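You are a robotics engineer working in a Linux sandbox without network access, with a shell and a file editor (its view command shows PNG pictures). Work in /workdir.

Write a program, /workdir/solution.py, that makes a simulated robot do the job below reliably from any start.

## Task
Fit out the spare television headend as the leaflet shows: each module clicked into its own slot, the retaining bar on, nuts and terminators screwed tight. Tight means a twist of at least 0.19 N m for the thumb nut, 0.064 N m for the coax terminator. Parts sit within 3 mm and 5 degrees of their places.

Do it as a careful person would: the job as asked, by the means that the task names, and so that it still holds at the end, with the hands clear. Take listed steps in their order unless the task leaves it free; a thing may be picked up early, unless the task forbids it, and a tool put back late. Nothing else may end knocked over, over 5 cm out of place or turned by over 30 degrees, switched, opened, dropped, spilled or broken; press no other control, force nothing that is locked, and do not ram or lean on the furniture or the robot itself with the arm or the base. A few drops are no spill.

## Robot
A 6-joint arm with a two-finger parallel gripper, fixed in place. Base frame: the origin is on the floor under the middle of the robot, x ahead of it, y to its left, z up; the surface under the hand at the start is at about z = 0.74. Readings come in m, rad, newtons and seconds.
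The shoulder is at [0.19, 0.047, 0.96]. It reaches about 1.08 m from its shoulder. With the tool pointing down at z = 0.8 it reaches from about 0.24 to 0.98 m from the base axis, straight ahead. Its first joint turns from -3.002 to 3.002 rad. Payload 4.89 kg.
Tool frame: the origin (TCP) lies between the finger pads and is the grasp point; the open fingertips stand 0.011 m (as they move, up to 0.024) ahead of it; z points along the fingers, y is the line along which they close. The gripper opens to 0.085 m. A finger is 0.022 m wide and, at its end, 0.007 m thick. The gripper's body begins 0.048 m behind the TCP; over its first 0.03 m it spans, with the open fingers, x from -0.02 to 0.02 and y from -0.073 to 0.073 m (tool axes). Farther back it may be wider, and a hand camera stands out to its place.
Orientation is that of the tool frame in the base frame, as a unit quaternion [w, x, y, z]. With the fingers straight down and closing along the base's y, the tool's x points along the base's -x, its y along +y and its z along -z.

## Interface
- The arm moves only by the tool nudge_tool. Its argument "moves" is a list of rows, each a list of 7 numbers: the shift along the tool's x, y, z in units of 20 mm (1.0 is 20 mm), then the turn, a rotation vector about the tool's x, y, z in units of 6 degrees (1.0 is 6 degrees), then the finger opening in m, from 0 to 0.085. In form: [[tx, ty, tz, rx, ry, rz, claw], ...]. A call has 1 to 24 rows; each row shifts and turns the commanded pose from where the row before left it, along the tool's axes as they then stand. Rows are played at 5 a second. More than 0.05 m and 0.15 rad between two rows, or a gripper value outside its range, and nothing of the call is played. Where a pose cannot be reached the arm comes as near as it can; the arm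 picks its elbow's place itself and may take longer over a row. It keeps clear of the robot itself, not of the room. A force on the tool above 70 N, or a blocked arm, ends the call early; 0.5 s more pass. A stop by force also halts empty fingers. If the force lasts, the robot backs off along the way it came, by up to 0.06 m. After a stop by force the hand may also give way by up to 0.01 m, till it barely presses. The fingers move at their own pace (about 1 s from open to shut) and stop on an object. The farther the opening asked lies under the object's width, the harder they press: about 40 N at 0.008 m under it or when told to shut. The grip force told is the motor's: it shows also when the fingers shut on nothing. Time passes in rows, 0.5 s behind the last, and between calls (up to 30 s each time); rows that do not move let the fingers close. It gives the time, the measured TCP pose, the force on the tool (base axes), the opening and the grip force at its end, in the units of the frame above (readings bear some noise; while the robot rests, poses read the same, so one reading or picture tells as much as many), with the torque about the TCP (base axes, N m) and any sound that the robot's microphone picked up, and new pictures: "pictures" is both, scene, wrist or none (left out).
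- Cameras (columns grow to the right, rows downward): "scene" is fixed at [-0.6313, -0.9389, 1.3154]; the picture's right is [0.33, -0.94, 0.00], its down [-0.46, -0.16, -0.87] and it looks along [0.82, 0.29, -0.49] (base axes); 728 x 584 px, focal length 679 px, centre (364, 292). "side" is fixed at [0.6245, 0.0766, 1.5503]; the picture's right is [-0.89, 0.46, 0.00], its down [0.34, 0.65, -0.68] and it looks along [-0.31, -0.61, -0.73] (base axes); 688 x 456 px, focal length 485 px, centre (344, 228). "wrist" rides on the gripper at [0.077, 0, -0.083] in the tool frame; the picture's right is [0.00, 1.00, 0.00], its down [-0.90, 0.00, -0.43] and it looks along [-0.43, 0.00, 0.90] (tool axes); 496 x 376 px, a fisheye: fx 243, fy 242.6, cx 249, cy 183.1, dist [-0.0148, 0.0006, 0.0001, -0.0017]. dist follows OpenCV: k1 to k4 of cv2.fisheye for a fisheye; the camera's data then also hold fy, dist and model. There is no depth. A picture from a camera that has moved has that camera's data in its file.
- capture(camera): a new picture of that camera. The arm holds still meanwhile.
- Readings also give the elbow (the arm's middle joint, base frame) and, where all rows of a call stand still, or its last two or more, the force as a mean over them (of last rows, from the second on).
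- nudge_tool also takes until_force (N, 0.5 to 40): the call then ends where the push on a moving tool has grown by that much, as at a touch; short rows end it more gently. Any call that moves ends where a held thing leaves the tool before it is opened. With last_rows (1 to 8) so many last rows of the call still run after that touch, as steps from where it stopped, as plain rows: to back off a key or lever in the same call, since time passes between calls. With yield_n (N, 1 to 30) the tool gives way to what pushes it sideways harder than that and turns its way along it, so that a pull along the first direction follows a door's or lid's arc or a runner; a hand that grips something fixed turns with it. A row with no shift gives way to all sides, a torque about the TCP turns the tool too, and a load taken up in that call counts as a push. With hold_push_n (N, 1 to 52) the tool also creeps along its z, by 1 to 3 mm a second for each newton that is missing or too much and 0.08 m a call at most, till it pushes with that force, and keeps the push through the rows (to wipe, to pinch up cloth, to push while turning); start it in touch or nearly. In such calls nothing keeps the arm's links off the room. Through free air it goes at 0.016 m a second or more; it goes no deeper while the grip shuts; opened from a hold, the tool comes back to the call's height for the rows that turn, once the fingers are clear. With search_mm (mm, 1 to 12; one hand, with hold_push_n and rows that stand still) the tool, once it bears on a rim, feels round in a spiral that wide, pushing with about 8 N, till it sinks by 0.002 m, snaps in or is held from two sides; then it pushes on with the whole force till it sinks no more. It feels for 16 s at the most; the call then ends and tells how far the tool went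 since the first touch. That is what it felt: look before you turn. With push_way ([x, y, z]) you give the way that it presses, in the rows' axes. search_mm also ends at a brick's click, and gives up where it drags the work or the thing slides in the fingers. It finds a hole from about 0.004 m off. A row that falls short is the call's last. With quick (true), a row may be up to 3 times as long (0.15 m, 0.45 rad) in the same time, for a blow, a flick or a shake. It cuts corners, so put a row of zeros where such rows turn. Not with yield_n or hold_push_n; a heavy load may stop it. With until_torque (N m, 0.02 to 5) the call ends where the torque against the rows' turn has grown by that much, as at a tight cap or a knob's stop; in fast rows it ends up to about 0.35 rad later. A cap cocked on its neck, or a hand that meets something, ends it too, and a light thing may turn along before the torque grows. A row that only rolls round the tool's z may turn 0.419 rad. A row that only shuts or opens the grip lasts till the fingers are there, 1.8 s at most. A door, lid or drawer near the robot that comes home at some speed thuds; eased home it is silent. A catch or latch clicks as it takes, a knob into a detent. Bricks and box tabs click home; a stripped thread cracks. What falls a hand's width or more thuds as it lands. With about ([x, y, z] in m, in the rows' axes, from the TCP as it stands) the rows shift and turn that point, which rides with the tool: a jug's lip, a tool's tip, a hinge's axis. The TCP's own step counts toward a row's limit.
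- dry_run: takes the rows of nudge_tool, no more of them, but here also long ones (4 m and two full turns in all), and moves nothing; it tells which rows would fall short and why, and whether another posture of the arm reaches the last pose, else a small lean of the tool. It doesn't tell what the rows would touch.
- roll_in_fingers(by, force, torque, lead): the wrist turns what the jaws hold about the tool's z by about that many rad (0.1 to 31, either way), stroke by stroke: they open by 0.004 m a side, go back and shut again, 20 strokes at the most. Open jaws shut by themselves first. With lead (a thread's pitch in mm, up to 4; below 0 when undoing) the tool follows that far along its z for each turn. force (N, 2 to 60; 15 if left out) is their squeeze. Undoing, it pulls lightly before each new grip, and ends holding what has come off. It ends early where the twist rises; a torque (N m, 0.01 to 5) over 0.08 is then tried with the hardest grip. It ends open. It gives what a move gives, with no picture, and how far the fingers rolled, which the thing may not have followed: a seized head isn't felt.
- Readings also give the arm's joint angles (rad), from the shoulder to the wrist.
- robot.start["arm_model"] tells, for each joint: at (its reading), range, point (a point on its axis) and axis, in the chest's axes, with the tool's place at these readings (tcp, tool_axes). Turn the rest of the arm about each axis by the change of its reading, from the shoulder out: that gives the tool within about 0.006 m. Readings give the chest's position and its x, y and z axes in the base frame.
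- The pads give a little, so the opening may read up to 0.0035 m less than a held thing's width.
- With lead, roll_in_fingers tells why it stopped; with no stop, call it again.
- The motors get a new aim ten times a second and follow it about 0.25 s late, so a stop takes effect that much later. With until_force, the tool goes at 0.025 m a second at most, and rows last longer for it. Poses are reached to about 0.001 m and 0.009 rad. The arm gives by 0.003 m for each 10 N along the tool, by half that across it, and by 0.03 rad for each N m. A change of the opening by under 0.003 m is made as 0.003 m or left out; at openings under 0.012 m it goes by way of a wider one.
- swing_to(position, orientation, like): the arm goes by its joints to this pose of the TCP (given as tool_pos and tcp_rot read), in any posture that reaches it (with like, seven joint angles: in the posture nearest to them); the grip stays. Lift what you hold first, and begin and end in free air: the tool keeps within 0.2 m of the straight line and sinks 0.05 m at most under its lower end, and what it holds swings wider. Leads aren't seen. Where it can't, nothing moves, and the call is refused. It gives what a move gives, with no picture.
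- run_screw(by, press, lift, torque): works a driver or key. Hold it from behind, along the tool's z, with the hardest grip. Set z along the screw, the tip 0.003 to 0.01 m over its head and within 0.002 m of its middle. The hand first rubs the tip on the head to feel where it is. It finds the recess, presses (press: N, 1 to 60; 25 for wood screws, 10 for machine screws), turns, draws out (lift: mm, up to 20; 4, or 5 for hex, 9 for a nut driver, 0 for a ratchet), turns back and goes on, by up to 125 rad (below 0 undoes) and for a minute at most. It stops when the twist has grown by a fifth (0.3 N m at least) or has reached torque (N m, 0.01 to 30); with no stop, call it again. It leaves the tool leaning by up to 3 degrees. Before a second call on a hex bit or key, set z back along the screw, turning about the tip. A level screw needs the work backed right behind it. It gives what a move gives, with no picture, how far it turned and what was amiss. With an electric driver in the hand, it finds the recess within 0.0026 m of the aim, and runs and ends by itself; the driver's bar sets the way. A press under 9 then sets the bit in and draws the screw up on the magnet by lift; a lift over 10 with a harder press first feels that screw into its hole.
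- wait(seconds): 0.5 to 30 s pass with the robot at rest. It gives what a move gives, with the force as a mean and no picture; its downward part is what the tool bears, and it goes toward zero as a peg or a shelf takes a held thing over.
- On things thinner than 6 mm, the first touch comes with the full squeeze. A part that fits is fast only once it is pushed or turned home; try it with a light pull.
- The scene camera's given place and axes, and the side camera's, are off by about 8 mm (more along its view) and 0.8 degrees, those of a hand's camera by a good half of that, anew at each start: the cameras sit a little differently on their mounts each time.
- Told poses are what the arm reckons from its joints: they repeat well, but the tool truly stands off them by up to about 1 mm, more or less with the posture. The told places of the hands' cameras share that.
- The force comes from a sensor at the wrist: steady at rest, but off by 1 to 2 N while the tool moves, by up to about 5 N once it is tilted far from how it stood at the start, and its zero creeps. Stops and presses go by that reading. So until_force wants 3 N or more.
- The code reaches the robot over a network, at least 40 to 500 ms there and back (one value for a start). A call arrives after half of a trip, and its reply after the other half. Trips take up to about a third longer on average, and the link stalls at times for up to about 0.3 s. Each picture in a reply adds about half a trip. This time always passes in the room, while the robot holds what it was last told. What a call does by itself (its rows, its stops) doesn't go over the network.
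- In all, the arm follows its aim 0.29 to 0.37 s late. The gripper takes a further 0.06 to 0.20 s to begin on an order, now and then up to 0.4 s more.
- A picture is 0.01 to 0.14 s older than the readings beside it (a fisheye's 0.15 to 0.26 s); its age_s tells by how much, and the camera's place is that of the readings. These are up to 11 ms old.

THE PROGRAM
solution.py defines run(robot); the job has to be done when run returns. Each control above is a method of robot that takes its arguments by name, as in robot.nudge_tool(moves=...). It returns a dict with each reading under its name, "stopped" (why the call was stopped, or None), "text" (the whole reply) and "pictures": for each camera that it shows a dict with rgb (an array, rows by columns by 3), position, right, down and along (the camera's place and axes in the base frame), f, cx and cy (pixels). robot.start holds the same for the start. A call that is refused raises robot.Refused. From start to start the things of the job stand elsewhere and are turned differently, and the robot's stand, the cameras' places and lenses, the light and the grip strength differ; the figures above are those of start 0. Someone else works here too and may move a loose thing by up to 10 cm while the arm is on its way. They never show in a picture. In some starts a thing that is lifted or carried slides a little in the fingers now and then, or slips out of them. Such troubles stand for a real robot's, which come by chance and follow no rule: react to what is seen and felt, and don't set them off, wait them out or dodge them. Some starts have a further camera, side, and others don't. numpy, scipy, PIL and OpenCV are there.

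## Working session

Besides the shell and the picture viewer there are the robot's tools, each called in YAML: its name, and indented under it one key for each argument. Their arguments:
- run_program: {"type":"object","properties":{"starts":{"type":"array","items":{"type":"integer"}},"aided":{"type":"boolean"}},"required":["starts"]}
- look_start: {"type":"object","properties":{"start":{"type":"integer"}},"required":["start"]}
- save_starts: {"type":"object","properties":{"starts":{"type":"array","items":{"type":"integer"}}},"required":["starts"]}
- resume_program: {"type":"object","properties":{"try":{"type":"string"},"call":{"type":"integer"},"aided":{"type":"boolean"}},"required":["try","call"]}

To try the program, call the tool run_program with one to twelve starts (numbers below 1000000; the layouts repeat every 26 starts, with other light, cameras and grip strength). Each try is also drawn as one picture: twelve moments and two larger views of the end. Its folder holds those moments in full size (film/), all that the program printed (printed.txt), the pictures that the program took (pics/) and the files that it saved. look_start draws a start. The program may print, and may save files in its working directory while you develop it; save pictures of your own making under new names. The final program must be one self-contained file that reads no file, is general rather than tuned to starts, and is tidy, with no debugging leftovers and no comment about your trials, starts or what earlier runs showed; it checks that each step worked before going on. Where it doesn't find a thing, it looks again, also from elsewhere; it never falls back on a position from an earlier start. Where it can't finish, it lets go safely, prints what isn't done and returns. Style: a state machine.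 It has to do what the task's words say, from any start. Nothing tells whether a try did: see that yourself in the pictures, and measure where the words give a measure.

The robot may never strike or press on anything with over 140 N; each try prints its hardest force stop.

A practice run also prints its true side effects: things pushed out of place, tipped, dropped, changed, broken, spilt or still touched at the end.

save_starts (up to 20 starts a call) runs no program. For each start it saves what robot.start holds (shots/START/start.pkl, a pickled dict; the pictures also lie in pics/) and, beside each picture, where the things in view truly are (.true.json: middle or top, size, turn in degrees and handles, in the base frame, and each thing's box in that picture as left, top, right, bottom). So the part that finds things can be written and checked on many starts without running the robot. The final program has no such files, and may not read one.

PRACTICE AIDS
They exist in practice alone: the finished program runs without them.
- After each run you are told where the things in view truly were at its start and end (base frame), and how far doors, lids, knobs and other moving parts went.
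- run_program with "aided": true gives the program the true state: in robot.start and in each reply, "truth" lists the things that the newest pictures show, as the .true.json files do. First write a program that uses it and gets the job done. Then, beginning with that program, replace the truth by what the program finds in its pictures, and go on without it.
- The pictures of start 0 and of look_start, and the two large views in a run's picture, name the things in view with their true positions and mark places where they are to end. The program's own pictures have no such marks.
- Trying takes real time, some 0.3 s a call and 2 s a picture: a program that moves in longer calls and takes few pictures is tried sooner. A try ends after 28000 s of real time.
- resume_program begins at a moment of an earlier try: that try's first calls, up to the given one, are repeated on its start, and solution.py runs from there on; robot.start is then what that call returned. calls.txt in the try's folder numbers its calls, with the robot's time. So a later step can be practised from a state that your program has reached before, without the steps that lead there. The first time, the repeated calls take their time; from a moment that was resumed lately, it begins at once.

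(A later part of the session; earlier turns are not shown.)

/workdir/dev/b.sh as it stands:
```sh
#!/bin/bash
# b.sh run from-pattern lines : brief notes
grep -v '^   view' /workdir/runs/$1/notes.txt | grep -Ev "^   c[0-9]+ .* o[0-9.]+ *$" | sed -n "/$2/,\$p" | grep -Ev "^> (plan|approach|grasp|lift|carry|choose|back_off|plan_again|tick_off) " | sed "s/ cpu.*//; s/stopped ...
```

```bash
cd /workdir/dev; W=200 ./b.sh 027_start91 '^> inspect power' 60 | grep -v uf25; W=175 ./b.sh 027_start130 '^> inspect fan' 90 | grep -Ev "^  follow (card stand|module stand|yellow|blank|retain|left|right|front|rear)" | grep -v uf25
```

```text
> inspect power module t120
  follow power module 0.78 at[450,65,22] tilt89 moved 1.3 TRUE[0.4,0.7,-0.2]
  level power module 1.00 at[449,65,23] tilt89 moved 0.0 TRUE[0.1,0.7,-1.0]
> drag power module t164
   c35 p[60.6,-972.0,829.4] d[-0.2,-0.5,0.3] F[-1.1,0.2,2.4] o0.0 {uf3}  
   c36 p[60.7,-971.8,810.8] d[-0.1,-0.4,2.6] F[-1.2,0.1,3.4] o0.0 {uf3} STOP 
   c37 p[32.0,-921.5,811.2] d[1.3,-1.7,0.4] F[1.4,-2.7,6.2] o0.0 {'hold_push_n': 6}  
!! power module: the hand could not get at it
> inspect power module t196
  follow power module 0.20 at[435,7,22] tilt90 moved 2.0 TRUE[16.9,-29.9,0.1]
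  find power module 0.80 at[445,41,22] tilt89 moved 35.7 TRUE[-0.0,1.1,-0.2]
  follow module stand 0.89 at[298,70,17] tilt0 moved 1.5 TRUE[0.5,1.7,0.3]
  follow fan module 0.67 at[381,-102,17] tilt90 moved 2.6 TRUE[-0.2,1.7,0.2]
  find fan module 0.64 at[380,-102,18] tilt89 moved 2.1 TRUE[-0.6,1.8,-0.6]
!! power module: it is not where it was
> inspect power module t213
  follow power module 0.82 at[445,41,22] tilt89 moved 1.1 TRUE[0.1,1.4,0.5]
  level power module 1.00 at[444,41,23] tilt89 moved 0.0 TRUE[-0.6,1.2,-1.0]
> drag power module t221
   c47 p[47.4,-950.8,828.8] d[-0.3,0.2,-0.2] F[-1.4,0.6,2.3] o0.0 {uf3}  
   c48 p[47.8,-951.0,811.0] d[0.1,-0.0,2.7] F[-1.1,-0.1,3.1] o0.0 {uf3} STOP 
   c49 p[23.2,-966.0,811.0] d[1.4,0.0,0.0] F[2.0,0.7,6.4] o0.0 {'hold_push_n': 6}  
!! power module: the hand could not get at it
> inspect power module t256
  follow power module 0.39 at[471,35,22] tilt90 moved 4.3 TRUE[7.2,5.7,0.0]
  find power module 0.79 at[463,36,22] tilt89 moved 12.7 TRUE[0.1,0.9,-0.2]
  level power module 1.00 at[463,36,23] tilt89 moved 0.0 TRUE[0.3,0.9,-1.0]
> drag power module t268
   c56 p[30.0,-960.3,828.2] d[-0.7,0.4,-0.6] F[-1.2,0.7,2.1] o0.0 {uf3}  
   c57 p[30.2,-960.1,811.1] d[-0.7,0.5,2.8] F[-1.4,-0.6,3.2] o0.0 {uf3} STOP 
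   c58 p[0.8,-909.7,811.6] d[0.6,-1.6,0.5] F[0.1,-3.1,5.9] o0.0 {'hold_push_n': 6}  
!! power module: the hand could not get at it
> inspect power module t302
  follow power module 0.21 at[448,-24,22] tilt89 moved 4.1 TRUE[18.0,-29.9,0.0]
  find power module 0.81 at[457,11,22] tilt90 moved 34.7 TRUE[0.3,1.0,0.0]
!! power module: it is not where it was
> inspect power module t319
  follow power module 0.85 at[458,11,22] tilt89 moved 0.8 TRUE[0.3,1.1,0.4]
  level power module 1.00 at[457,11,23] tilt89 moved 0.0 TRUE[-0.2,1.0,-1.0]
> drag power module t326
   c69 p[17.5,-939.1,829.4] d[0.0,-0.3,0.3] F[-1.0,-0.4,2.6] o0.0 {uf3}  
   c70 p[17.2,-939.1,811.0] d[-0.3,-0.4,2.7] F[-0.9,1.6,5.8] o0.0 {uf3} STOP 
   c71 p[-34.7,-909.6,811.6] d[0.1,-0.5,0.6] F[-0.2,-1.1,4.4] o0.0 {'hold_push_n': 6}  
!! power module: the hand could not get at it
> inspect power module t362
  follow power module 0.29 at[477,-47,22] tilt89 moved 5.7 TRUE[20.4,-7.0,0.5]
  find power module 0.80 at[468,-26,22] tilt89 moved 24.1 TRUE[-0.3,1.7,0.4]
  follow fan module 0.78 at[380,-103,16] tilt90 moved 1.8 TRUE[-0.5,1.1,1.1]
!! power module: it is not where it was
> inspect power module t378
  follow power module 0.83 at[468,-26,22] tilt89 moved 0.4 TRUE[-0.3,1.8,0.3]
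  level power module 1.00 at[468,-26,23] tilt89 moved 0.0 TRUE[-0.8,1.5,-1.0]
> drag power module t385
> inspect fan module t756
  follow fan module 0.88 at[508,-67,16] tilt90 moved 2.2 TRUE[-1.3,0.1,1.5]
  level fan module 1.00 at[508,-68,18] tilt89 moved 0.0 TRUE[-0.8,-0.0,-0.4]
  plan cost 1.14 stops 1 grasp 22 w72 lift 0.025
  confirm fan module 0.81 at[508,-66,17] tilt89 moved 2.1 TRUE[-1.5,1.1,1.0]
  level fan module 1.00 at[508,-67,18] tilt89 moved 0.0 TRUE[-0.9,-0.0,-0.4]
   c241 p[-74.9,-918.2,770.1] d[0.4,0.6,0.1] F[0.6,0.9,0.1] o0.0852 {uf6}  
   c243 p[-74.7,-918.3,795.1] d[0.6,0.5,0.1] F[0.4,0.4,-1.8] o0.072 {uf15}  
  held fan module 0.59 at[29,-216,39] tilt88 slid[1.1,0.8,5.2][-0.0,-1.0,-0.0] TRUE[-1.2,1.1,0.1]
> put_down fan module t789
   c246 p[154.5,-472.3,782.0] d[0.5,0.4,0.6] F[0.6,0.6,-1.2] o0.072 {uf10}  
   c247 p[154.9,-472.4,774.6] d[0.9,0.3,11.2] F[0.6,0.9,-0.3] o0.072 {uf3} STOP 
> inspect fan module t798
  follow fan module 0.87 at[29,-218,16] tilt89 moved 1.5 TRUE[-0.8,0.6,1.4]
  level fan module 1.00 at[29,-219,18] tilt89 moved 0.0 TRUE[-0.3,0.1,-0.4]
  plan cost 0.46 stops 0 grasp 17 w36 lift 0.025
  confirm fan module 0.85 at[30,-218,17] tilt89 moved 1.9 TRUE[-0.2,1.4,0.5]
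  level fan module 1.00 at[29,-219,18] tilt89 moved 0.0 TRUE[-0.3,0.5,-0.4]
   c255 p[143.3,-537.2,771.6] d[0.2,0.4,-0.6] F[-1.8,0.8,0.8] o0.0544 {uf6}  
   c257 p[143.3,-536.9,796.5] d[0.2,0.7,-0.7] F[-1.5,0.8,-1.7] o0.036 {uf15}  
   c258 p[149.8,-538.8,878.9] d[-109.4,38.9,-63.0] F[-1.2,1.5,0.3] o0.0264  STOP the held thing left th{'heard': 'thud'}
!! fan module: it slipped out of the fingers
> search fan module t824
  find fan module 0.87 at[60,-170,18] tilt89 TRUE[-1.1,0.8,-0.0]
> inspect fan module t835
  follow fan module 0.88 at[61,-170,17] tilt90 moved 1.4 TRUE[-0.9,1.4,0.8]
  level fan module 1.00 at[60,-169,18] tilt89 moved 0.0 TRUE[-1.2,1.3,-0.4]
  plan cost 0.76 stops 1 grasp 23 w72 lift 0.025
  confirm fan module 0.83 at[60,-170,18] tilt90 moved 1.7 TRUE[-1.1,0.1,-0.2]
  level fan module 1.00 at[60,-169,18] tilt89 moved 0.0 TRUE[-1.3,1.3,-0.4]
   c268 p[166.6,-531.1,771.0] d[0.2,0.3,0.1] F[0.0,0.6,-0.2] o0.0852 {uf6}  
   c270 p[166.8,-530.8,795.9] d[0.4,0.6,-0.0] F[-0.5,0.8,-1.9] o0.072 {uf15}  
  held fan module 0.67 at[28,-218,43] tilt90 slid[2.0,1.2,0.0][-0.0,0.1,0.1] TRUE[-0.8,0.1,-0.7]
> put_down fan module t862
   c272 p[157.1,-475.2,777.5] d[0.1,0.1,0.4] F[0.0,1.0,-1.2] o0.072 {uf10}  
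   c273 p[157.1,-475.1,771.9] d[0.1,0.2,12.8] F[0.5,0.7,-1.2] o0.072 {uf3} STOP 
> inspect fan module t870
  follow fan module 0.85 at[31,-218,17] tilt90 moved 3.3 TRUE[-0.2,1.3,0.7]
  level fan module 1.00 at[31,-218,18] tilt89 moved 0.0 TRUE[-0.4,1.1,-0.4]
  plan cost 0.46 stops 0 grasp 17 w36 lift 0.025
  confirm fan module 0.84 at[32,-218,17] tilt89 moved 1.6 TRUE[-0.0,1.9,0.5]
  level fan module 1.00 at[31,-218,18] tilt89 moved 0.0 TRUE[-0.3,1.2,-0.4]
   c281 p[115.5,-524.8,772.3] d[-0.5,-0.1,0.1] F[-1.5,0.7,0.6] o0.0544 {uf6}  
   c283 p[115.7,-524.5,797.4] d[-0.3,0.2,0.2] F[-1.0,1.0,-1.2] o0.036 {uf15}  
   c284 p[241.2,-585.3,949.5] d[-0.8,0.6,-0.4] F[-1.1,1.1,0.4] o0.0264  STOP the held thing left th{'heard': 'thud'}
!! fan module: it slipped out of the fingers
> search fan module t898
  find fan module 0.83 at[-211,-162,18] tilt89 TRUE[-0.0,0.8,-0.2]
> inspect fan module t910
  follow fan module 0.90 at[-211,-163,17] tilt89 moved 1.9 TRUE[-0.1,0.1,1.1]
  level fan module 1.00 at[-211,-163,18] tilt89 moved 0.0 TRUE[0.3,0.0,-0.4]
  plan cost 0.86 stops 1 grasp 43 w72 lift 0.025
  confirm fan module 0.83 at[-211,-163,18] tilt90 moved 1.2 TRUE[0.4,-0.1,0.0]
  level fan module 1.00 at[-211,-163,18] tilt89 moved 0.0 TRUE[0.3,-0.0,-0.4]
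   c294 p[360.7,-345.3,771.4] d[-0.7,-0.2,0.5] F[-0.5,0.6,0.3] o0.0852 {uf6}  
   c296 p[360.8,-344.8,796.0] d[-0.6,0.3,0.1] F[0.1,0.8,-1.8] o0.072 {uf15}  
   c297 p[360.5,-344.2,906.7] d[66.1,66.0,42.1] F[0.1,0.4,0.1] o0.0624  STOP the held thing left th
!! fan module: it slipped out of the fingers
> search fan module t936
  find fan module 0.87 at[-213,-131,18] tilt89 TRUE[-0.6,0.6,0.3]
> inspect fan module t946
  follow fan module 0.87 at[-214,-132,17] tilt90 moved 1.3 TRUE[-0.5,-0.1,0.8]
  level fan module 1.00 at[-213,-132,18] tilt89 moved 0.0 TRUE[-0.2,-0.0,-0.4]
  plan cost 0.86 stops 1 grasp 43 w72 lift 0.025
  confirm fan module 0.85 at[-214,-132,18] tilt90 moved 0.9 TRUE[-0.4,-0.5,-0.3]
  level fan module 1.00 at[-214,-132,18] tilt89 moved 0.0 TRUE[-0.3,-0.1,-0.4]
   c306 p[386.3,-363.9,771.1] d[0.0,0.2,0.2] F[0.2,0.6,0.3] o0.0852 {uf6}  
   c308 p[386.1,-363.2,795.5] d[-0.2,0.9,-0.4] F[0.0,0.5,-1.6] o0.072 {uf15}  
   c309 p[162.4,-475.3,797.1] d[-0.0,1.0,1.0] F[0.0,1.2,-0.1] o0.0624  STOP the held thing left th
!! fan module: it slipped out of the fingers
> search fan module t975
  find fan module 0.88 at[-20,-185,18] tilt89 TRUE[-0.4,0.5,0.1]
> inspect fan module t986
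  follow fan module 0.87 at[-19,-185,17] tilt90 moved 0.9 TRUE[-0.4,0.9,0.6]
  level fan module 1.00 at[-19,-185,18] tilt89 moved 0.0 TRUE[-0.6,0.8,-0.4]
  plan cost 0.86 stops 1 grasp 43 w72 lift 0.025
  confirm fan module 0.83 at[-20,-186,18] tilt90 moved 1.6 TRUE[-0.5,-0.3,-0.1]
  level fan module 1.00 at[-19,-185,18] tilt89 moved 0.0 TRUE[-0.6,0.7,-0.4]
   c318 p[219.1,-462.8,770.9] d[-0.1,0.9,-0.0] F[-0.2,0.7,0.3] o0.0852 {uf6}  
   c320 p[219.5,-463.3,796.3] d[0.3,0.4,0.4] F[0.0,0.3,-1.6] o0.072 {uf15}  
  held fan module 0.70 at[28,-218,43] tilt90 slid[1.3,1.2,0.1][-0.0,0.4,-0.1] TRUE[-0.8,-0.1,-0.2]
> put_down fan module t1012
   c322 p[160.7,-476.6,777.3] d[-0.4,-0.4,0.3] F[-0.1,0.4,-1.5] o0.072 {uf10}  
   c323 p[160.8,-476.2,771.6] d[-0.3,-0.0,12.6] F[-0.2,0.4,-1.3] o0.072 {uf3} STOP 
> inspect fan module t1021
```

```bash
cd /workdir; ls; wc -l src/*; cat dev/cfg.json; ls tries | tail -30
```

```text
dev
pics
runs
shots
solution.py
src
start0
      0 src/__pycache__
    161 src/a_geom.py
    157 src/b_shape.py
    100 src/c_models.py
    126 src/d_space.py
    156 src/e_view.py
    108 src/f1_edges.py
    113 src/f2_kinds.py
    127 src/f3_search.py
    381 src/f4_scene.py
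    179 src/g_arm.py
    165 src/h_plan.py
      6 src/head.txt
    528 src/i_job.py
     45 src/tracing.py
   2352 total
{"91":["power"],"117":["power"]}wc: src/__pycache__: Is a directory
ls: cannot access 'tries': No such file or directory
```

```bash
cd /workdir; cat src/h_plan.py
```

```text
from f4_scene import *  # BUILD-DROP

# --------------------------------------------------------------------------------------------
# Choosing holds
# --------------------------------------------------------------------------------------------
STAND_OFF = 0.06  # the hand comes to a part, and leaves it, along this much of its own axis
LIFT = 0.025  # a part leaves the table, and comes to it, straight up and down over this height
LET_GO = 0.012  # a module may be let go this far above its seat

TIGHT_SPOT = list(itertools.product((0, 2, 4), (0, -8, 8, -15, 15)))  # mm and degrees by which a hold may be raised and cocked there

Hold = collections.namedtuple("Hold", "cost tool cock")  # the closing fingers turn the part by `cock`, in the tool's frame
Move = collections.namedtuple("Move", "grasp tool cock lift target to_seat")


def load_of(part, T):
    """The part's surface as balls, for its pose in any frame."""
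    points = apply(T, part.kind.skin)
    return np.column_stack([points, np.zeros(len(points))])


class Place:
    """A pose in which a part is picked up or put down; it leaves or comes from `rise` above."""

    def __init__(self, part, space, T, rise, leeway=((0, 0),)):
        self.kind, self.failed = part.kind, part.failed
        self.space, self.pose, self.rise, self.leeway = space, T, rise, leeway
        self.hold = functools.cache(self.best_hold)

    def best_hold(self, grasp):
        kin, tips, reachable = self.space.kin, shift(z=finger_reach(grasp.width)), []
        for (higher, angle), T in itertools.product(self.leeway, self.pose @ self.kind.turns @ grasp.tool):
            cock = tips @ rot_x(angle * DEG) @ inv(tips)
            T = shift(z=higher * MM) @ T @ cock
            q = kin.solve(T) if T[2, 2] < -0.2 else None
            if q is not None:
                posture = 0.4 * (1 + T[2, 2]) + 0.6 * ramp(q[2], 0.6, 0.15) + 0.15 * ramp(abs(q[5]), 0.5, 3)
                failures = sum(np.all(np.less(gap(T, tried), (0.02, 8 * DEG))) for tried in self.failed)
                reachable.append(Hold(posture + 0.12 * higher + 0.03 * abs(angle) + 0.6 * failures, T, cock))
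        best = Hold(np.inf, None, None)
        for hold in sorted(reachable, key=lambda hold: hold.cost):
            if hold.cost < best.cost:
                best = min(best, hold._replace(cost=hold.cost + self.crowding(hold.tool, grasp)), key=lambda hold: hold.cost)
        return best

    def crowding(self, T, grasp):
        """The cost of having little room around a tool pose; infinite if the hand cannot come, grip and leave."""
        stations = [(T, grasp.gape), (T, grasp.width), (shift(z=self.rise) @ T, grasp.width)]
        stations += [(T @ shift(z=-back), grasp.gape) for back in (0.02, 0.04, STAND_OFF)]
        qs = [self.space.kin.solve(S) for S, _ in stations]
        if any(q is None for q in qs) or np.ptp(qs, axis=0).max() > 1.2:
            return np.inf
        least = FAR
        for (S, opening), q in zip(stations, qs):
            least = min(least, self.space.room(S, opening, q=q))
            if least < 0:
                return np.inf
        return 0.5 * ramp(least, 0.006, 0)


class Planner:
    """Finds the next move of a part: to its seat if one hold will do, else to a free spot on the table."""

    def __init__(self, scene, kinematics, part):
        self.scene, self.part, self.kind = scene, part, part.kind
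        self.space = scene.space(kinematics, part)
        slack = LET_GO * part.is_module
        self.seat = Place(part, self.space, shift(z=slack) @ scene.seat(part), part.hover - slack)
        self.onward = functools.cache(self.best_onward)
        self.pick = functools.cache(self.best_pick)

    def stops(self):
        """Poses on bare table, well within reach, in which the part may rest."""
        scene, kind = self.scene, self.kind
        points, bare = scene.floor[::4, ::4].reshape(-1, 3), scene.bare[::4, ::4].ravel()
        reach = np.linalg.norm((points - self.space.kin.base)[:, :2], axis=1)
        room = np.min([bare] + [shape.distance(apply(inv(T), points + 0.01 * UP)) for shape, T in scene.placed(self.part)], axis=0)
        worth = np.minimum(room, 0.15) - 0.5 * np.maximum(abs(reach - 0.55) - 0.1, 0) - 0.1 * np.linalg.norm(points - self.seat.pose[:3, 3], axis=1)
        worth[room < kind.girth / 2 + 0.03] = -np.inf
        stops = []
        while len(stops) < 12 * (1 + len(kind.rests)) and worth.max() > -np.inf:
            point = points[worth.argmax()]
            worth[np.linalg.norm(points - point, axis=1) < 0.15] = -np.inf
            poses = np.array([shift(*point[:2], scene.table) @ turn @ rest for rest in kind.rests for turn in [np.eye(4), *SPINS]])
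            for T in poses[kind.unlike(poses, np.zeros(len(poses)), len(poses), MM)]:
                if self.space.solids.room(load_of(self.part, T)) > 0.025:
                    stops.append(Place(self.part, self.space, T, LIFT))
        return stops

    def best_onward(self, grasp, stops_left):
        """The cost to the end for the part held in a grasp, and the place where it goes next."""
        if stops_left == 0:
            return self.seat.hold(grasp).cost if grasp.final else np.inf, self.seat
        options = [(self.pick(stop, stops_left - 1)[0] + stop.hold(grasp).cost, stop)
                   for stop in self.stops if self.pick(stop, stops_left - 1)[0] < np.inf]
        return min(options, key=lambda option: option[0], default=(np.inf, None))

    def best_pick(self, place, stops_left):
        """The cost to the end for the part lying in a place, and the grasp to take it in."""
        best = np.inf, None
        for grasp in self.kind.grasps:
            if grasp.cost < best[0] and (grasp.final or stops_left) and place.hold(grasp).cost < np.inf:
                cost = grasp.cost + place.hold(grasp).cost + self.onward(grasp, stops_left)[0]
                best = min(best, (cost, grasp), key=lambda option: option[0])
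        return best

    def lift_off(self):
        """How far the part has to rise to be clear of what it stands in or leans on."""
        rises = np.arange(2 * LIFT if self.part.is_module and self.part.pose[2, 2] > 0.9 else LIFT, 0.13, 0.005)
        return next((r for r in rises if self.space.room_of(load_of(self.part, shift(z=r - 0.008) @ self.part.pose)) > 0.003), rises[-1])

    def move(self, grasp, hold, lift, held, place):
        """The target is the part's pose: in the chassis's frame for its seat, else in the base frame."""
        target, to_seat = place.hold(grasp).tool @ held, place is self.seat
        return Move(grasp, hold.tool, hold.cock, lift, self.part.seat @ inv(place.pose) @ target if to_seat else target, to_seat)

    def from_rest(self):
        """The first move of a part that lies or stands somewhere; if need be, with less room than usual."""
        part, lift, tight = self.part, self.lift_off(), copy.copy(self.space)
        tight.doubt = -MM
        sources = Place(part, self.space, part.pose, lift), Place(part, tight, part.pose, lift, TIGHT_SPOT)
        for source, stops in itertools.product(sources, range(3)):
            cost, grasp = self.pick(source, stops)
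            if cost < 2.5 + 2.5 * stops + (source is sources[1]):
                note(f"  plan cost {cost:.2f} stops {stops} grasp {self.kind.grasps.index(grasp)} w{grasp.width * 1e3:.0f} lift {lift:.3f}" + " TIGHT" * (source is sources[1]))  # BUILD-DROP
                hold = source.hold(grasp)
                return self.move(grasp, hold, lift, hold.cock @ inv(hold.tool) @ part.pose, self.onward(grasp, stops)[1])
        return None

    def drag(self):
        """A pose of the shut fingers on top of the part, and a way to draw it to where it can be gripped; None if there is none."""
        part, space = self.part, self.space
        top = np.r_[part.centre[:2], apply(part.pose, part.shape.corners)[:, 2].max()]
        outward, ring = unit((top - space.kin.base) * (1, 1, 0)), [turn[:3, 0] for turn in [np.eye(4), *SPINS]]
        tools = [frame(top, across, slant(-outward, lean)) @ shift(z=-finger_reach(0)) for lean in (0, 20, 40, 55, 65) for across in ring]
        tools = [shift(z=top[2] - apply(T, Hand.at(0).shape.corners)[:, 2].min()) @ T for T in tools]
        rooms = {(far, k): space.solids.room(load_of(part, shift(*(far * ring[k])) @ part.pose)) for far in (0, 0.015, 0.03, 0.045, 0.06) for k in range(12)}
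        options = []
        for far, k in itertools.product((0.03, 0.06), range(12)):
            if all(room > min(rooms[0, k], 0.004) - MM for (at, way), room in rooms.items() if way == k and at <= far):
                end = Place(part, space, shift(*(far * ring[k])) @ part.pose, LIFT)
                options.append((sum(np.exp(-grasp.cost - end.hold(grasp).cost) for grasp in self.kind.grasps) + rooms[far, k], far * ring[k]))
        for _, way in sorted(options, key=lambda option: -option[0]):
            for T in tools:
                if all(space.room(shift(*(share * way + rise * UP)) @ T, 0) > 0 for share in (0, 0.5, 1) for rise in (0, 0.04)):
                    return T, way
        return None

    def from_hand(self, grasp, held, set_down):
        """The same for a part that is in the fingers already; with `set_down` it goes to the table in any case.

        If the hand cannot lay it flat as it hangs, it is set on an edge, and swings flat between the pads.
        """
        pads = shift(z=finger_reach(grasp.width) - 0.01)
        for swing in (0, 15, -15, 30, -30, 45, -45, 60, -60):
            trial = copy.copy(grasp)
            trial.tool = inv(pads @ rot_y(swing * DEG) @ inv(pads) @ held)
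            trial.final = grasp.final and self.kind.fit_for_seat(held)
            for stops in range(set_down or swing != 0, 3):
                cost, place = self.onward(trial, stops)
                if cost < np.inf:
                    note(f"  from hand cost {cost:.2f} stops {stops} swing {swing}")  # BUILD-DROP
                    return self.move(trial, Hold(0, None, None), 0, held, place)
        return None
```

```bash
cd /workdir; cat src/i_job.py
```

```text
from g_arm import *  # BUILD-DROP

# --------------------------------------------------------------------------------------------
# The job, as a state machine: each state is a method that returns the next one
# --------------------------------------------------------------------------------------------
PATIENCE = 12  # setbacks that are borne for one part
SQUEEZE = 0.010  # the fingers are asked to close by this much more than a part's width
SURVEY = [(-0.42, -0.18), (-0.42, 0.12), (-0.14, 0.15), (0.14, 0.15), (0.42, 0.12), (0.42, -0.18), (0.14, -0.2), (-0.14, -0.2)]
CLOSE_UPS = [(-0.1, (0.5, 0, -1), 0), (-0.08, (0, 0, -1), 90), (0, (0, 0.55, -1), 90),  # where along the chassis, which way, and the roll
             (0.12, (0, 0.3, -1), 90), (0.1, (-0.5, 0, -1), 180), (0.1, (0, -0.1, -1), -90)]
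PROBES = [(0, 0), (2, 0), (-2, 0), (0, 2), (0, -2), (4, 0), (-4, 0)]  # mm along and across the chassis, to feel for a slot's guides


class Job:
    def __init__(self, robot):
        self.arm, self.scene = Arm(robot), Scene()
        self.pilot = Pilot(self.arm, self.scene)
        self.part = self.scene.chassis  # the thing in work
        self.views = []  # the newest views of it
        self.last_seen = None  # where to look for it first, once it is lost
        self.move = None
        self.held = None  # its pose in the tool's frame, while it is in the fingers
        self.target = None  # the tool's pose that puts it in its place
        self.attempt = None  # the tool's pose for picking it up or putting it down, while that is being tried
        self.refuge = None  # the pose to which the hand backs off after a setback
        self.tries = 0
        self.rechecked = set()  # what has been measured anew since the last step or setback
        self.to_go = 0.0  # how far a cap has still to be screwed down

    def run(self):
        state = self.find_chassis
        while state is not None:
            trace_state(self, state)  # BUILD-DROP
            try:
                state = state()
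            except Exception as trouble:  # whatever went wrong, the hand has to be backed off safely
                trace_trouble(trouble)  # BUILD-DROP
                state = self.after(trouble)

    # ---- finding the things ----

    def find_chassis(self):
        scene, pilot, chassis = self.scene, self.pilot, self.scene.chassis
        floor = grid(shift(z=scene.table), 1.1, 1.1)
        floor = floor[:, floor[0, :, 0] > -0.4]
        views = [self.arm.look()]
        self.arm.camera.balance(views)
        chassis.pose = None
        bearing = np.arctan2(self.arm.tool[1, 3], self.arm.tool[0, 3])
        for turn in np.radians([0, 40, -40, 80, -80, 120, -120]):
            for cloud, odds in itertools.islice(patches_of_colour(chassis.kind, [Sighting(views[-1], "red frame")], floor, 0.06), 2):
                near = pilot.look_round(odds @ cloud, 0.4, 3)
                fit = scene.find(chassis, near, floor)
                if fit.merit > 0.5:
                    chassis.pose, self.views = fit.pose, near
                    return self.survey
            views += pilot.look_at(apply(rot_z(bearing + turn), (0.65, 0, scene.table)), 0.5)
            self.arm.camera.balance(views)
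        raise Setback("the chassis is not in sight")

    def look_over_table(self, stray=0.0):
        spots = SURVEY + self.scene.rng.normal(size=np.shape(SURVEY)) * stray
        return [view for xy in spots for view in self.pilot.look_at(apply(self.scene.chassis.pose, (*xy, 0)), 0.42)]

    def survey(self):
        scene, chassis = self.scene, self.scene.chassis
        views = self.views + self.look_over_table()
        self.arm.camera.balance(views)
        scene.square_up(views, mount_spread=(1, 1, 1, 0.2, 0.2, 0.2))
        if not scene.calibrate(views, 1):
            raise Setback("the chassis does not fit its pictures")
        scene.map_table(views)
        for x, way, roll in CLOSE_UPS:
            views += self.pilot.look_at(apply(chassis.pose, (x, 0, PLATE * MM)), 0.22, chassis.pose[:3, :3] @ way, yaw_of(chassis.pose) + roll * DEG)
        self.views = views
        return self.feel_height

    def feel_height(self):
        """Touches the chassis's plate, since the pictures leave its height in doubt."""
        arm, scene = self.arm, self.scene
        over = scene.chassis.pose @ shift(0.135, 0.012, PLATE * MM + finger_reach(0) + 0.07)
        self.refuge = self.pilot.reach(*self.handiest([over @ rot_z(turn) @ DOWN for turn in (np.pi / 2, -np.pi / 2)]), opening=0.0)
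        if not (arm.line(shift(z=-0.06) @ self.refuge, step=0.005, until_force=5) and arm.touch(shift(z=-0.082) @ self.refuge, 3)):
            raise Setback("its plate is not at the height that the pictures show")
        scene.table = arm.tool[2, 3] - finger_reach(0) - PLATE * MM
        arm.line(self.refuge)
        self.refuge = None
        if not scene.calibrate(self.views, 0.01):
            raise Setback("the chassis does not fit its pictures")
        return self.take_stock

    def take_stock(self):
        scene, views = self.scene, self.views
        scene.seek(scene.module_stand, views, scene.floor, 0.4)
        if scene.seek(scene.card_stand, views, scene.floor, 0.35):
            above = self.pilot.look_round(scene.card_stand.centre + 0.05 * UP, 0.26, 3)
            scene.find_cards(above)
            views = views + above
        for part in scene.parts:
            if part.pose is None:
                scene.seek(part, views, scene.floor)
        for stand in scene.card_stand, scene.module_stand:
            if stand.pose is not None:
                scene.follow(stand, scene.views_of(stand, stand.centre, views))
        scene.map_clutter(views)
        return self.choose

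    def find_stand_again(self):
        """A card is not where it stood, so the stand may have been moved with all its cards."""
        scene, stand = self.scene, self.scene.card_stand
        self.rechecked.add(stand)
        views = self.pilot.look_round(self.last_seen if stand.pose is None else stand.centre + 0.05 * UP, 0.33, 3)
        before = {card: card.pose for card in scene.parts if scene.in_stand(card)}
        for card in before:
            card.pose = None
        if scene.seek(stand, views, grid(shift(*self.last_seen[:2], scene.table), 0.25, 0.25), 0.35):
            scene.find_cards(views)
        for card, T in before.items():
            card.pose = T if card.pose is None else card.pose
        return self.inspect

    def choose(self):
        self.part = next((part for part in self.scene.parts if not part.done), None)
        self.last_seen, self.tries, self.rechecked = None, 0, set()
        if self.part is None:
            self.part = self.scene.chassis
            return self.withdraw
        return self.search if self.part.pose is None else self.inspect

    def search(self):
        """Looks for the part where it was lost, then all over the table, and closely wherever its colour shows."""
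        scene, part = self.scene, self.part
        part.pose = None
        if self.last_seen is not None and self.seek_at(self.last_seen):
            return self.inspect
        views = self.look_over_table(stray=0.05)
        scene.refresh(None, views, part)
        if scene.seek(part, views, scene.floor) or any(map(self.seek_at, scene.likely_spots(part, views))):
            return self.inspect
        self.last_seen = scene.seat(part)[:3, 3] if self.last_seen is None else self.last_seen + scene.rng.normal(size=3) * 0.1
        raise Setback("it is not in sight")

    def seek_at(self, point):
        spot = np.r_[point[:2], self.scene.table]
        views = self.pilot.look_round(spot + 0.05 * UP, 0.28, 3)
        self.scene.refresh(spot, views, self.part)
        return self.scene.seek_near(self.part, views, spot)

    def inspect(self):
        """Measures the part from close by."""
        scene, part = self.scene, self.part
        self.last_seen, self.attempt = part.centre, None
        self.views = self.pilot.look_round(part.centre, max(0.18, 1.6 * part.shape.radius), 2, part)
        in_stand = scene.in_stand(part)
        found = scene.follow(part, self.views)
        moved = np.linalg.norm(part.centre - self.last_seen)
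        if in_stand and (moved > 0.008 or not found) and scene.card_stand not in self.rechecked:
            return self.find_stand_again
        if not found:
            return self.search
        if moved > 0.02 or part.failed:
            scene.refresh(self.last_seen, self.views, part)
        if moved > 0.02:
            raise Setback("it is not where it was")
        if part.kind.round:
            axis = part.pose[:3, 2]
            lying = abs(axis[2]) < 0.7
            for way in (-1, 1) if lying else ():
                self.views += self.pilot.look_at(part.centre, 0.17, way * axis - 0.9 * UP, subject=part)
            if not scene.orient(part, self.views) and not lying:  # a lying cap is stood up and seen again in any case
                raise Setback("its ends are not in sight")
        if part is scene.bar and not scene.is_placed(part):
            scene.align(part, self.views)
        scene.polish(part, self.views)
        return self.plan

    # ---- picking up and carrying ----

    def plan(self):
        part = self.part
        if self.scene.is_placed(part):
            return self.press if part.is_module else self.take_to_screw if part.thread else self.tick_off
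        self.move = Planner(self.scene, self.arm.kin, part).from_rest()
        return self.drag if self.move is None else self.approach

    def drag(self):
        """Draws a part that the hand cannot grip a little way over the table, under the tips of the shut fingers."""
        arm, found = self.arm, Planner(self.scene, self.arm.kin, self.part).drag()
        if found is not None:
            tool, way = found
            self.refuge = self.pilot.reach(shift(z=0.04) @ tool, opening=0.0)
            if arm.touch(shift(z=-0.006) @ tool, 3):
                arm.line(shift(*way) @ arm.tool, step=0.003, hold_push_n=6, push_way=arm.down())
                self.part.pose, self.refuge = shift(*way) @ self.part.pose, shift(z=0.04) @ arm.tool
        raise Setback("the hand could not get at it")

    def approach(self):
        """Goes to the part and makes sure that it is still there."""
        part, move = self.part, self.move
        self.attempt = move.tool
        self.pilot.reach(move.tool @ shift(z=-STAND_OFF), opening=move.grasp.gape)
        held, view = inv(move.tool) @ part.pose, self.arm.look()
        if not self.scene.confirm(part, view):
            raise Setback("it is not where it was")
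        self.scene.polish(part, [*self.views, view])
        self.move = move._replace(tool=part.pose @ inv(held))
        return self.grasp

    def grasp(self):
        arm, move = self.arm, self.move
        self.refuge = arm.aim
        arm.line(move.tool @ shift(z=-0.045))
        if not arm.line(move.tool, step=0.004, until_force=6, still=2):
            if self.scene.in_stand(self.part):  # its handle may be at the other end
                self.part.pose = self.part.pose @ rot_z(np.pi)
            raise Setback("the fingers met something")
        miss = inv(arm.tool) @ move.tool
        arm.grip(move.grasp.width - SQUEEZE)
        if not -4.5 * MM < arm.opening - move.grasp.width < 2.5 * MM:
            arm.grip(move.grasp.gape)
            raise Setback("the fingers did not close on it")
        self.hold(pose(miss[:3, 3] * (1, 0, 1), rotvec_of(miss) * (0, 1, 0)) @ move.cock @ inv(move.tool) @ self.part.pose)
        return self.lift

    def hold(self, held):
        self.held, self.part.pose = held, None
        self.arm.held_width, self.pilot.load = self.arm.opening, load_of(self.part, held)

    def forget_load(self):
        self.held = self.arm.held_width = self.pilot.load = None

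    def release(self):
        """Opens the fingers and draws them back."""
        arm = self.arm
        self.part.pose = arm.tool @ self.held
        self.forget_load()
        arm.grip(self.move.grasp.gape)
        self.refuge = arm.aim @ shift(z=-STAND_OFF)
        if not arm.line(self.refuge, step=0.008):
            raise Setback("the hand was stopped on leaving it")
        self.refuge = None

    def lift(self):
        arm, start = self.arm, self.arm.aim
        self.refuge = None
        if not arm.line(shift(z=self.move.lift) @ start, step=0.005, until_force=15):
            arm.touch(start, 5)
            self.release()
            raise Setback("it is caught on something")
        if self.part.kind.round and self.move.to_seat:  # a cap stands out against the table, but not against the chassis
            self.measure_hold(arm.look())
        return self.carry

    def measure_hold(self, view):
        kind, expected = self.part.kind, self.held
        self.hold(self.scene.in_fingers(self.part, view, expected))
        if gap(self.held, expected)[1] > 10 * DEG and not kind.round or self.move.to_seat and not kind.fit_for_seat(self.held):
            raise Setback("it has swung in the fingers")

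    def goal(self):
        return self.scene.chassis.pose @ self.move.target if self.move.to_seat else self.move.target

    def over_goal(self):
        """The tool's pose that holds the part clear over the place where it is to go."""
        sunk = self.scene.table - apply(self.goal(), self.part.shape.corners)[:, 2].min()
        return shift(z=self.part.hover if self.move.to_seat else LIFT + sunk) @ self.goal() @ inv(self.held)

    def carry(self):
        """Takes the part over its place, and measures it in the fingers."""
        arm, part, move = self.arm, self.part, self.move
        over, self.attempt = self.over_goal(), self.goal() @ inv(self.held)
        if move.to_seat and over[2, 2] > -0.95:  # a leaning hand's load hides what is under it
            back = -unit(over[:3, 0] * (1, 1, 0))
            if self.pilot.travel((shift(*(far * back + 0.02 * UP)) @ over for far in (0.13, 0.09)), pictures="wrist") is not None:
                if self.sight_chassis(arm.look()) is None:
                    return self.find_chassis_again
        self.refuge = self.pilot.reach(over, pictures="wrist")
        view = arm.look()
        if not (part.kind.round and move.to_seat):
            self.measure_hold(view)
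        if not move.to_seat:
            self.target = move.target @ inv(self.held)
            return self.put_down
        chassis = self.sight_chassis(view)
        if chassis is None:
            return self.find_chassis_again
        self.target = chassis @ move.target @ inv(self.held)
        self.tries += 1
        return self.insert if part.is_module else self.start_thread if part.thread else self.lay_bar

    def sight_chassis(self, view):
        T = self.scene.sight_chassis(view, [(self.part.shape, view.tool @ self.held)])
        return self.scene.chassis.pose if T is None and self.scene.chassis in self.rechecked else T

    def find_chassis_again(self):
        scene, chassis = self.scene, self.scene.chassis
        self.refuge = None
        views = self.pilot.look_round(chassis.centre, 0.33, 3)
        if not scene.follow(chassis, views):
            raise Setback("the chassis is not in sight")
        scene.square_up(views)
        scene.polish(chassis, views)
        scene.put_chassis(chassis.pose)
        self.rechecked.add(chassis)
        return self.plan_again

    def plan_again(self):
        """Finds a way on for the part in the fingers; after many tries it is put down to be taken anew."""
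        set_down = self.tries > 0 and (self.tries % 2 == 0 or self.part.kind.round) or self.part.setbacks % 5 == 4
        self.move = Planner(self.scene, self.arm.kin, self.part).from_hand(self.move.grasp, self.held, set_down) or self.move
        return self.carry

    def height(self):
        """How far the held part stands over its target."""
        return (self.arm.tool @ self.held)[2, 3] - (self.target @ self.held)[2, 3]

    def lower(self, height, force):
        """Goes down until the part is this far over its target. Tells whether it got there untouched."""
        return self.arm.line(shift(z=height) @ self.target, step=0.004, until_force=force, still=2)

    def put_down(self):
        if self.lower(0.006, 10):
            self.arm.touch(shift(z=-0.012) @ self.target, 3)
        self.release()
        self.part.moves += 1
        if self.part.moves % 4 == 0:
            raise Setback("it has been taken anew many times")
        return self.inspect

    # ---- modules ----

    def insert(self):
        """Eases the module into the mouth of its slot, and pushes it down its guides as far as the fingers have room."""
        arm, space = self.arm, self.pilot.space()
        depth = next((h for h in (0.002, 0.007) if space.room(shift(z=h) @ self.target, arm.opening) > 0), LET_GO)
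        arm.line(shift(z=self.part.hover) @ self.target)
        arm.heard = ""
        if self.lower(0.082, 6) and self.feel_for_guides():
            self.lower(depth, 20)
        if self.height() > 0.025:
            raise Setback("it did not go into its slot")
        rise = self.height()
        self.release()
        self.part.pose = shift(z=rise) @ self.scene.seat(self.part)
        return self.press

    def feel_for_guides(self):
        """Tells whether the module has entered its guides, whose tops lie a little under the plate."""
        arm = self.arm
        for probe in PROBES:
            aside = shift(*(self.scene.chassis.pose[:3, :2] @ probe * MM)) @ self.target
            if any(probe) and not arm.line(shift(z=0.078) @ aside, step=0.004, until_force=10, still=1):
                break
            if not arm.touch(shift(z=0.06) @ aside, 13):
                note(f"  guides at {probe}")  # BUILD-DROP
                self.target = blend(self.target, aside, 0.6)
                return True
            if self.height() > 0.077:
                break
        return False

    def press(self):
        """Pushes a module home with the tips of the shut fingers."""
        arm, part, seat = self.arm, self.part, self.scene.seat(self.part)
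        home = seat @ shift(0, HANDLE_Y * MM, HANDLE_TOP * MM + finger_reach(0))
        rise = part.pose[2, 3] - seat[2, 3] + 0.015
        self.refuge = self.pilot.reach(*self.handiest([home @ shift(z=rise) @ rot_z(k * np.pi / 2) @ DOWN for k in range(4)]), opening=0.0)
        for force in (25, 38):
            if arm.line(shift(z=-rise - 0.022) @ self.refuge, step=0.003, until_force=force, still=2):
                raise Setback("it is not in its slot")
            height = arm.tool[2, 3] - home[2, 3]
            note(f"  press {height * 1e3:.1f} {arm.heard}")  # BUILD-DROP
            arm.line(self.refuge)
            if "snap" in arm.heard and height < 2 * MM:
                return self.tick_off
        if height > 0.8 * MM:
            raise Setback("it did not click home")
        return self.tick_off

    def handiest(self, goals):
        """Those of the goals that the arm can take, the nearest first."""
        solved = [(self.arm.kin.solve(T), T) for T in goals]
        return [T for _, T in sorted(((np.abs(q - self.arm.q).max(), T) for q, T in solved if q is not None), key=lambda pair: pair[0])]

    # ---- the bar ----

    def feel_for_hole(self):
        self.arm.play([], still=6, hold_push_n=8, search_mm=4, push_way=self.arm.down())

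    def lay_bar(self):
        arm = self.arm
        arm.line(shift(z=self.part.hover) @ self.target)
        for _ in range(3):
            arm.touch(shift(z=-0.004) @ self.target, 4)
            if self.height() < 0.008:
                self.release()
                return self.inspect
            self.feel_for_hole()
            self.target = shift(z=-self.height()) @ arm.tool
        raise Setback("it did not go over the studs")

    # ---- nuts and terminators ----

    def start_thread(self):
        """Sets the cap on its stud or port."""
        arm, part = self.arm, self.part
        length = part.thread.top * MM - part.seat[2, 3]
        arm.line(shift(z=part.hover) @ self.target)
        if not arm.touch(self.target, 3):
            raise Setback("it met no thread")
        if self.height() > length - 1.5 * MM:
            self.feel_for_hole()
        note(f"  on thread {self.height() * 1e3:.1f} of {length * 1e3:.1f}")  # BUILD-DROP
        if self.height() > length + 1 * MM or np.linalg.norm((arm.tool - self.target)[:2, 3]) > 5 * MM:
            raise Setback("it did not find its thread")
        return self.catch_thread

    def catch_thread(self):
        """Turns the cap back and forth under a light push, without letting go. Its thread has caught if a light pull does not lift it."""
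        arm = self.arm
        back = np.clip(-0.5 - arm.q[5], -3.2, 0)
        for turn in back, min(3.2, 2.8 - arm.q[5] - back):
            axis = shift(*apply(arm.tool @ self.held, self.part.shape.centre))
            turns = np.linspace(0, turn, int(abs(turn) / 0.14) + 2)[1:]
            arm.play([axis @ rot_z(-angle) @ inv(axis) @ arm.tool for angle in turns], hold_push_n=6)
        self.to_go = self.height()
        if not arm.touch(shift(z=0.012) @ arm.tool, 3):
            raise Setback("its thread did not catch")
        note(f"  caught {self.to_go * 1e3:.1f} {self.height() * 1e3:.1f}")  # BUILD-DROP
        arm.line(shift(z=self.to_go - self.height()) @ arm.tool)
        return self.screw

    def take_to_screw(self):
        """Takes hold of a cap that sits on its thread already."""
        arm, part, grasp = self.arm, self.part, self.part.kind.grasps[0]
        seat = self.scene.seat(part)
        there = shift(*(part.centre - apply(seat, part.shape.centre))) @ seat
        over = self.handiest([shift(z=0.03) @ there @ turn @ grasp.tool for turn in part.kind.turns])
        self.refuge = self.pilot.reach(*over, opening=grasp.gape)
        self.move = Move(grasp, None, None, 0, part.seat, True)
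        if not arm.line(shift(z=-0.03) @ self.refuge, step=0.004, until_force=6, still=2):
            raise Setback("the fingers met something")
        self.held = inv(arm.tool) @ there
        self.target = seat @ inv(self.held)
        self.to_go = self.height()
        return self.screw

    def screw(self):
        """Rolls the cap down its thread until the twist rises, which has to be near the thread's end."""
        arm, part = self.arm, self.part
        self.forget_load()
        part.pose = self.scene.seat(part)
        self.refuge = shift(z=0.04) @ arm.tool
        while self.to_go > -0.005:
            self.to_go -= arm.roll(part.thread) / (2 * np.pi) * part.thread.pitch * MM
            note(f"  screw {self.to_go * 1e3:.1f} hand {(arm.tool - self.target)[2, 3] * 1e3:.1f} off {((arm.tool - self.target)[:2, 3] * 1e3).round(1)} tilt {np.arccos(-arm.tool[2, 2]) / DEG:.1f}")  # BUILD-DROP
            if arm.stopped:
                break
            arm.line(frame((*arm.tool[:2, 3], self.target[2, 3] + max(self.to_go, 0)), arm.tool[:3, 1], -UP), still=2)
        tight = "rose to the torque" in arm.stopped
        arm.grip(self.move.grasp.gape)
        arm.line(shift(z=0.04) @ arm.tool, step=0.008)
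        self.refuge = None
        if not tight or self.to_go > 0.003:
            raise Setback("it did not come tight")
        return self.tick_off

    # ---- the end of a step, and of the job ----

    def tick_off(self):
        self.part.done, self.part.pose, self.refuge = True, self.scene.seat(self.part), None
        return self.choose

    def withdraw(self):
        """Leaves the hand clear of the work."""
        self.pilot.travel(shift(z=rise) @ self.arm.aim for rise in (0.15, 0.08, 0.04))
        return self.finish

    def finish(self):
        left = [part.name for part in self.scene.parts if not part.done]
        print("Not done: " + ", ".join(left) if left else "The headend is fitted out.")
        return None

    # ---- setbacks ----

    def after(self, trouble):
        part = self.part
        print(f"{part.name}: {trouble}")
        note(f"!! {part.name}: {trouble}")  # BUILD-DROP
        part.setbacks += 1
        self.rechecked = set()
        if isinstance(trouble, Dropped):
            self.last_seen = apply(self.arm.tool @ self.held, part.shape.centre)
            self.forget_load()
            self.arm.claw = min(self.move.grasp.gape, 0.085)
        elif self.attempt is not None:
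            part.failed.append(self.attempt)
        self.attempt = None
        return self.back_off if part.setbacks < PATIENCE + 3 else self.finish

    def back_off(self):
        """Draws the hand back. A part that does not come along is let go where it sticks."""
        arm, part = self.arm, self.part
        refuge, self.refuge = shift(z=0.02) @ arm.aim if self.refuge is None else self.refuge, None
        if self.held is None:
            arm.line(refuge, step=0.008, until_force=25)
        elif arm.touch(refuge, 4 if part.thread else 15) and self.move.to_seat and gap(arm.tool @ self.held, self.goal())[0] < part.hover:
            self.release()
        if part.setbacks >= PATIENCE:
            return self.give_up
        if part is self.scene.chassis:
            return self.find_chassis
        if self.held is not None:
            return self.plan_again
        return self.search if part.pose is None else self.inspect

    def give_up(self):
        """Puts down what the hand holds."""
        if self.held is not None:
            self.move = Planner(self.scene, self.arm.kin, self.part).from_hand(self.move.grasp, self.held, True) or self.move
            self.pilot.travel([self.over_goal()], until_force=15)
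            self.arm.touch(shift(z=self.scene.table - self.arm.aim[2, 3]) @ self.arm.aim, 6)
            self.release()
        return self.withdraw


def run(robot):
    Job(robot).run()
```

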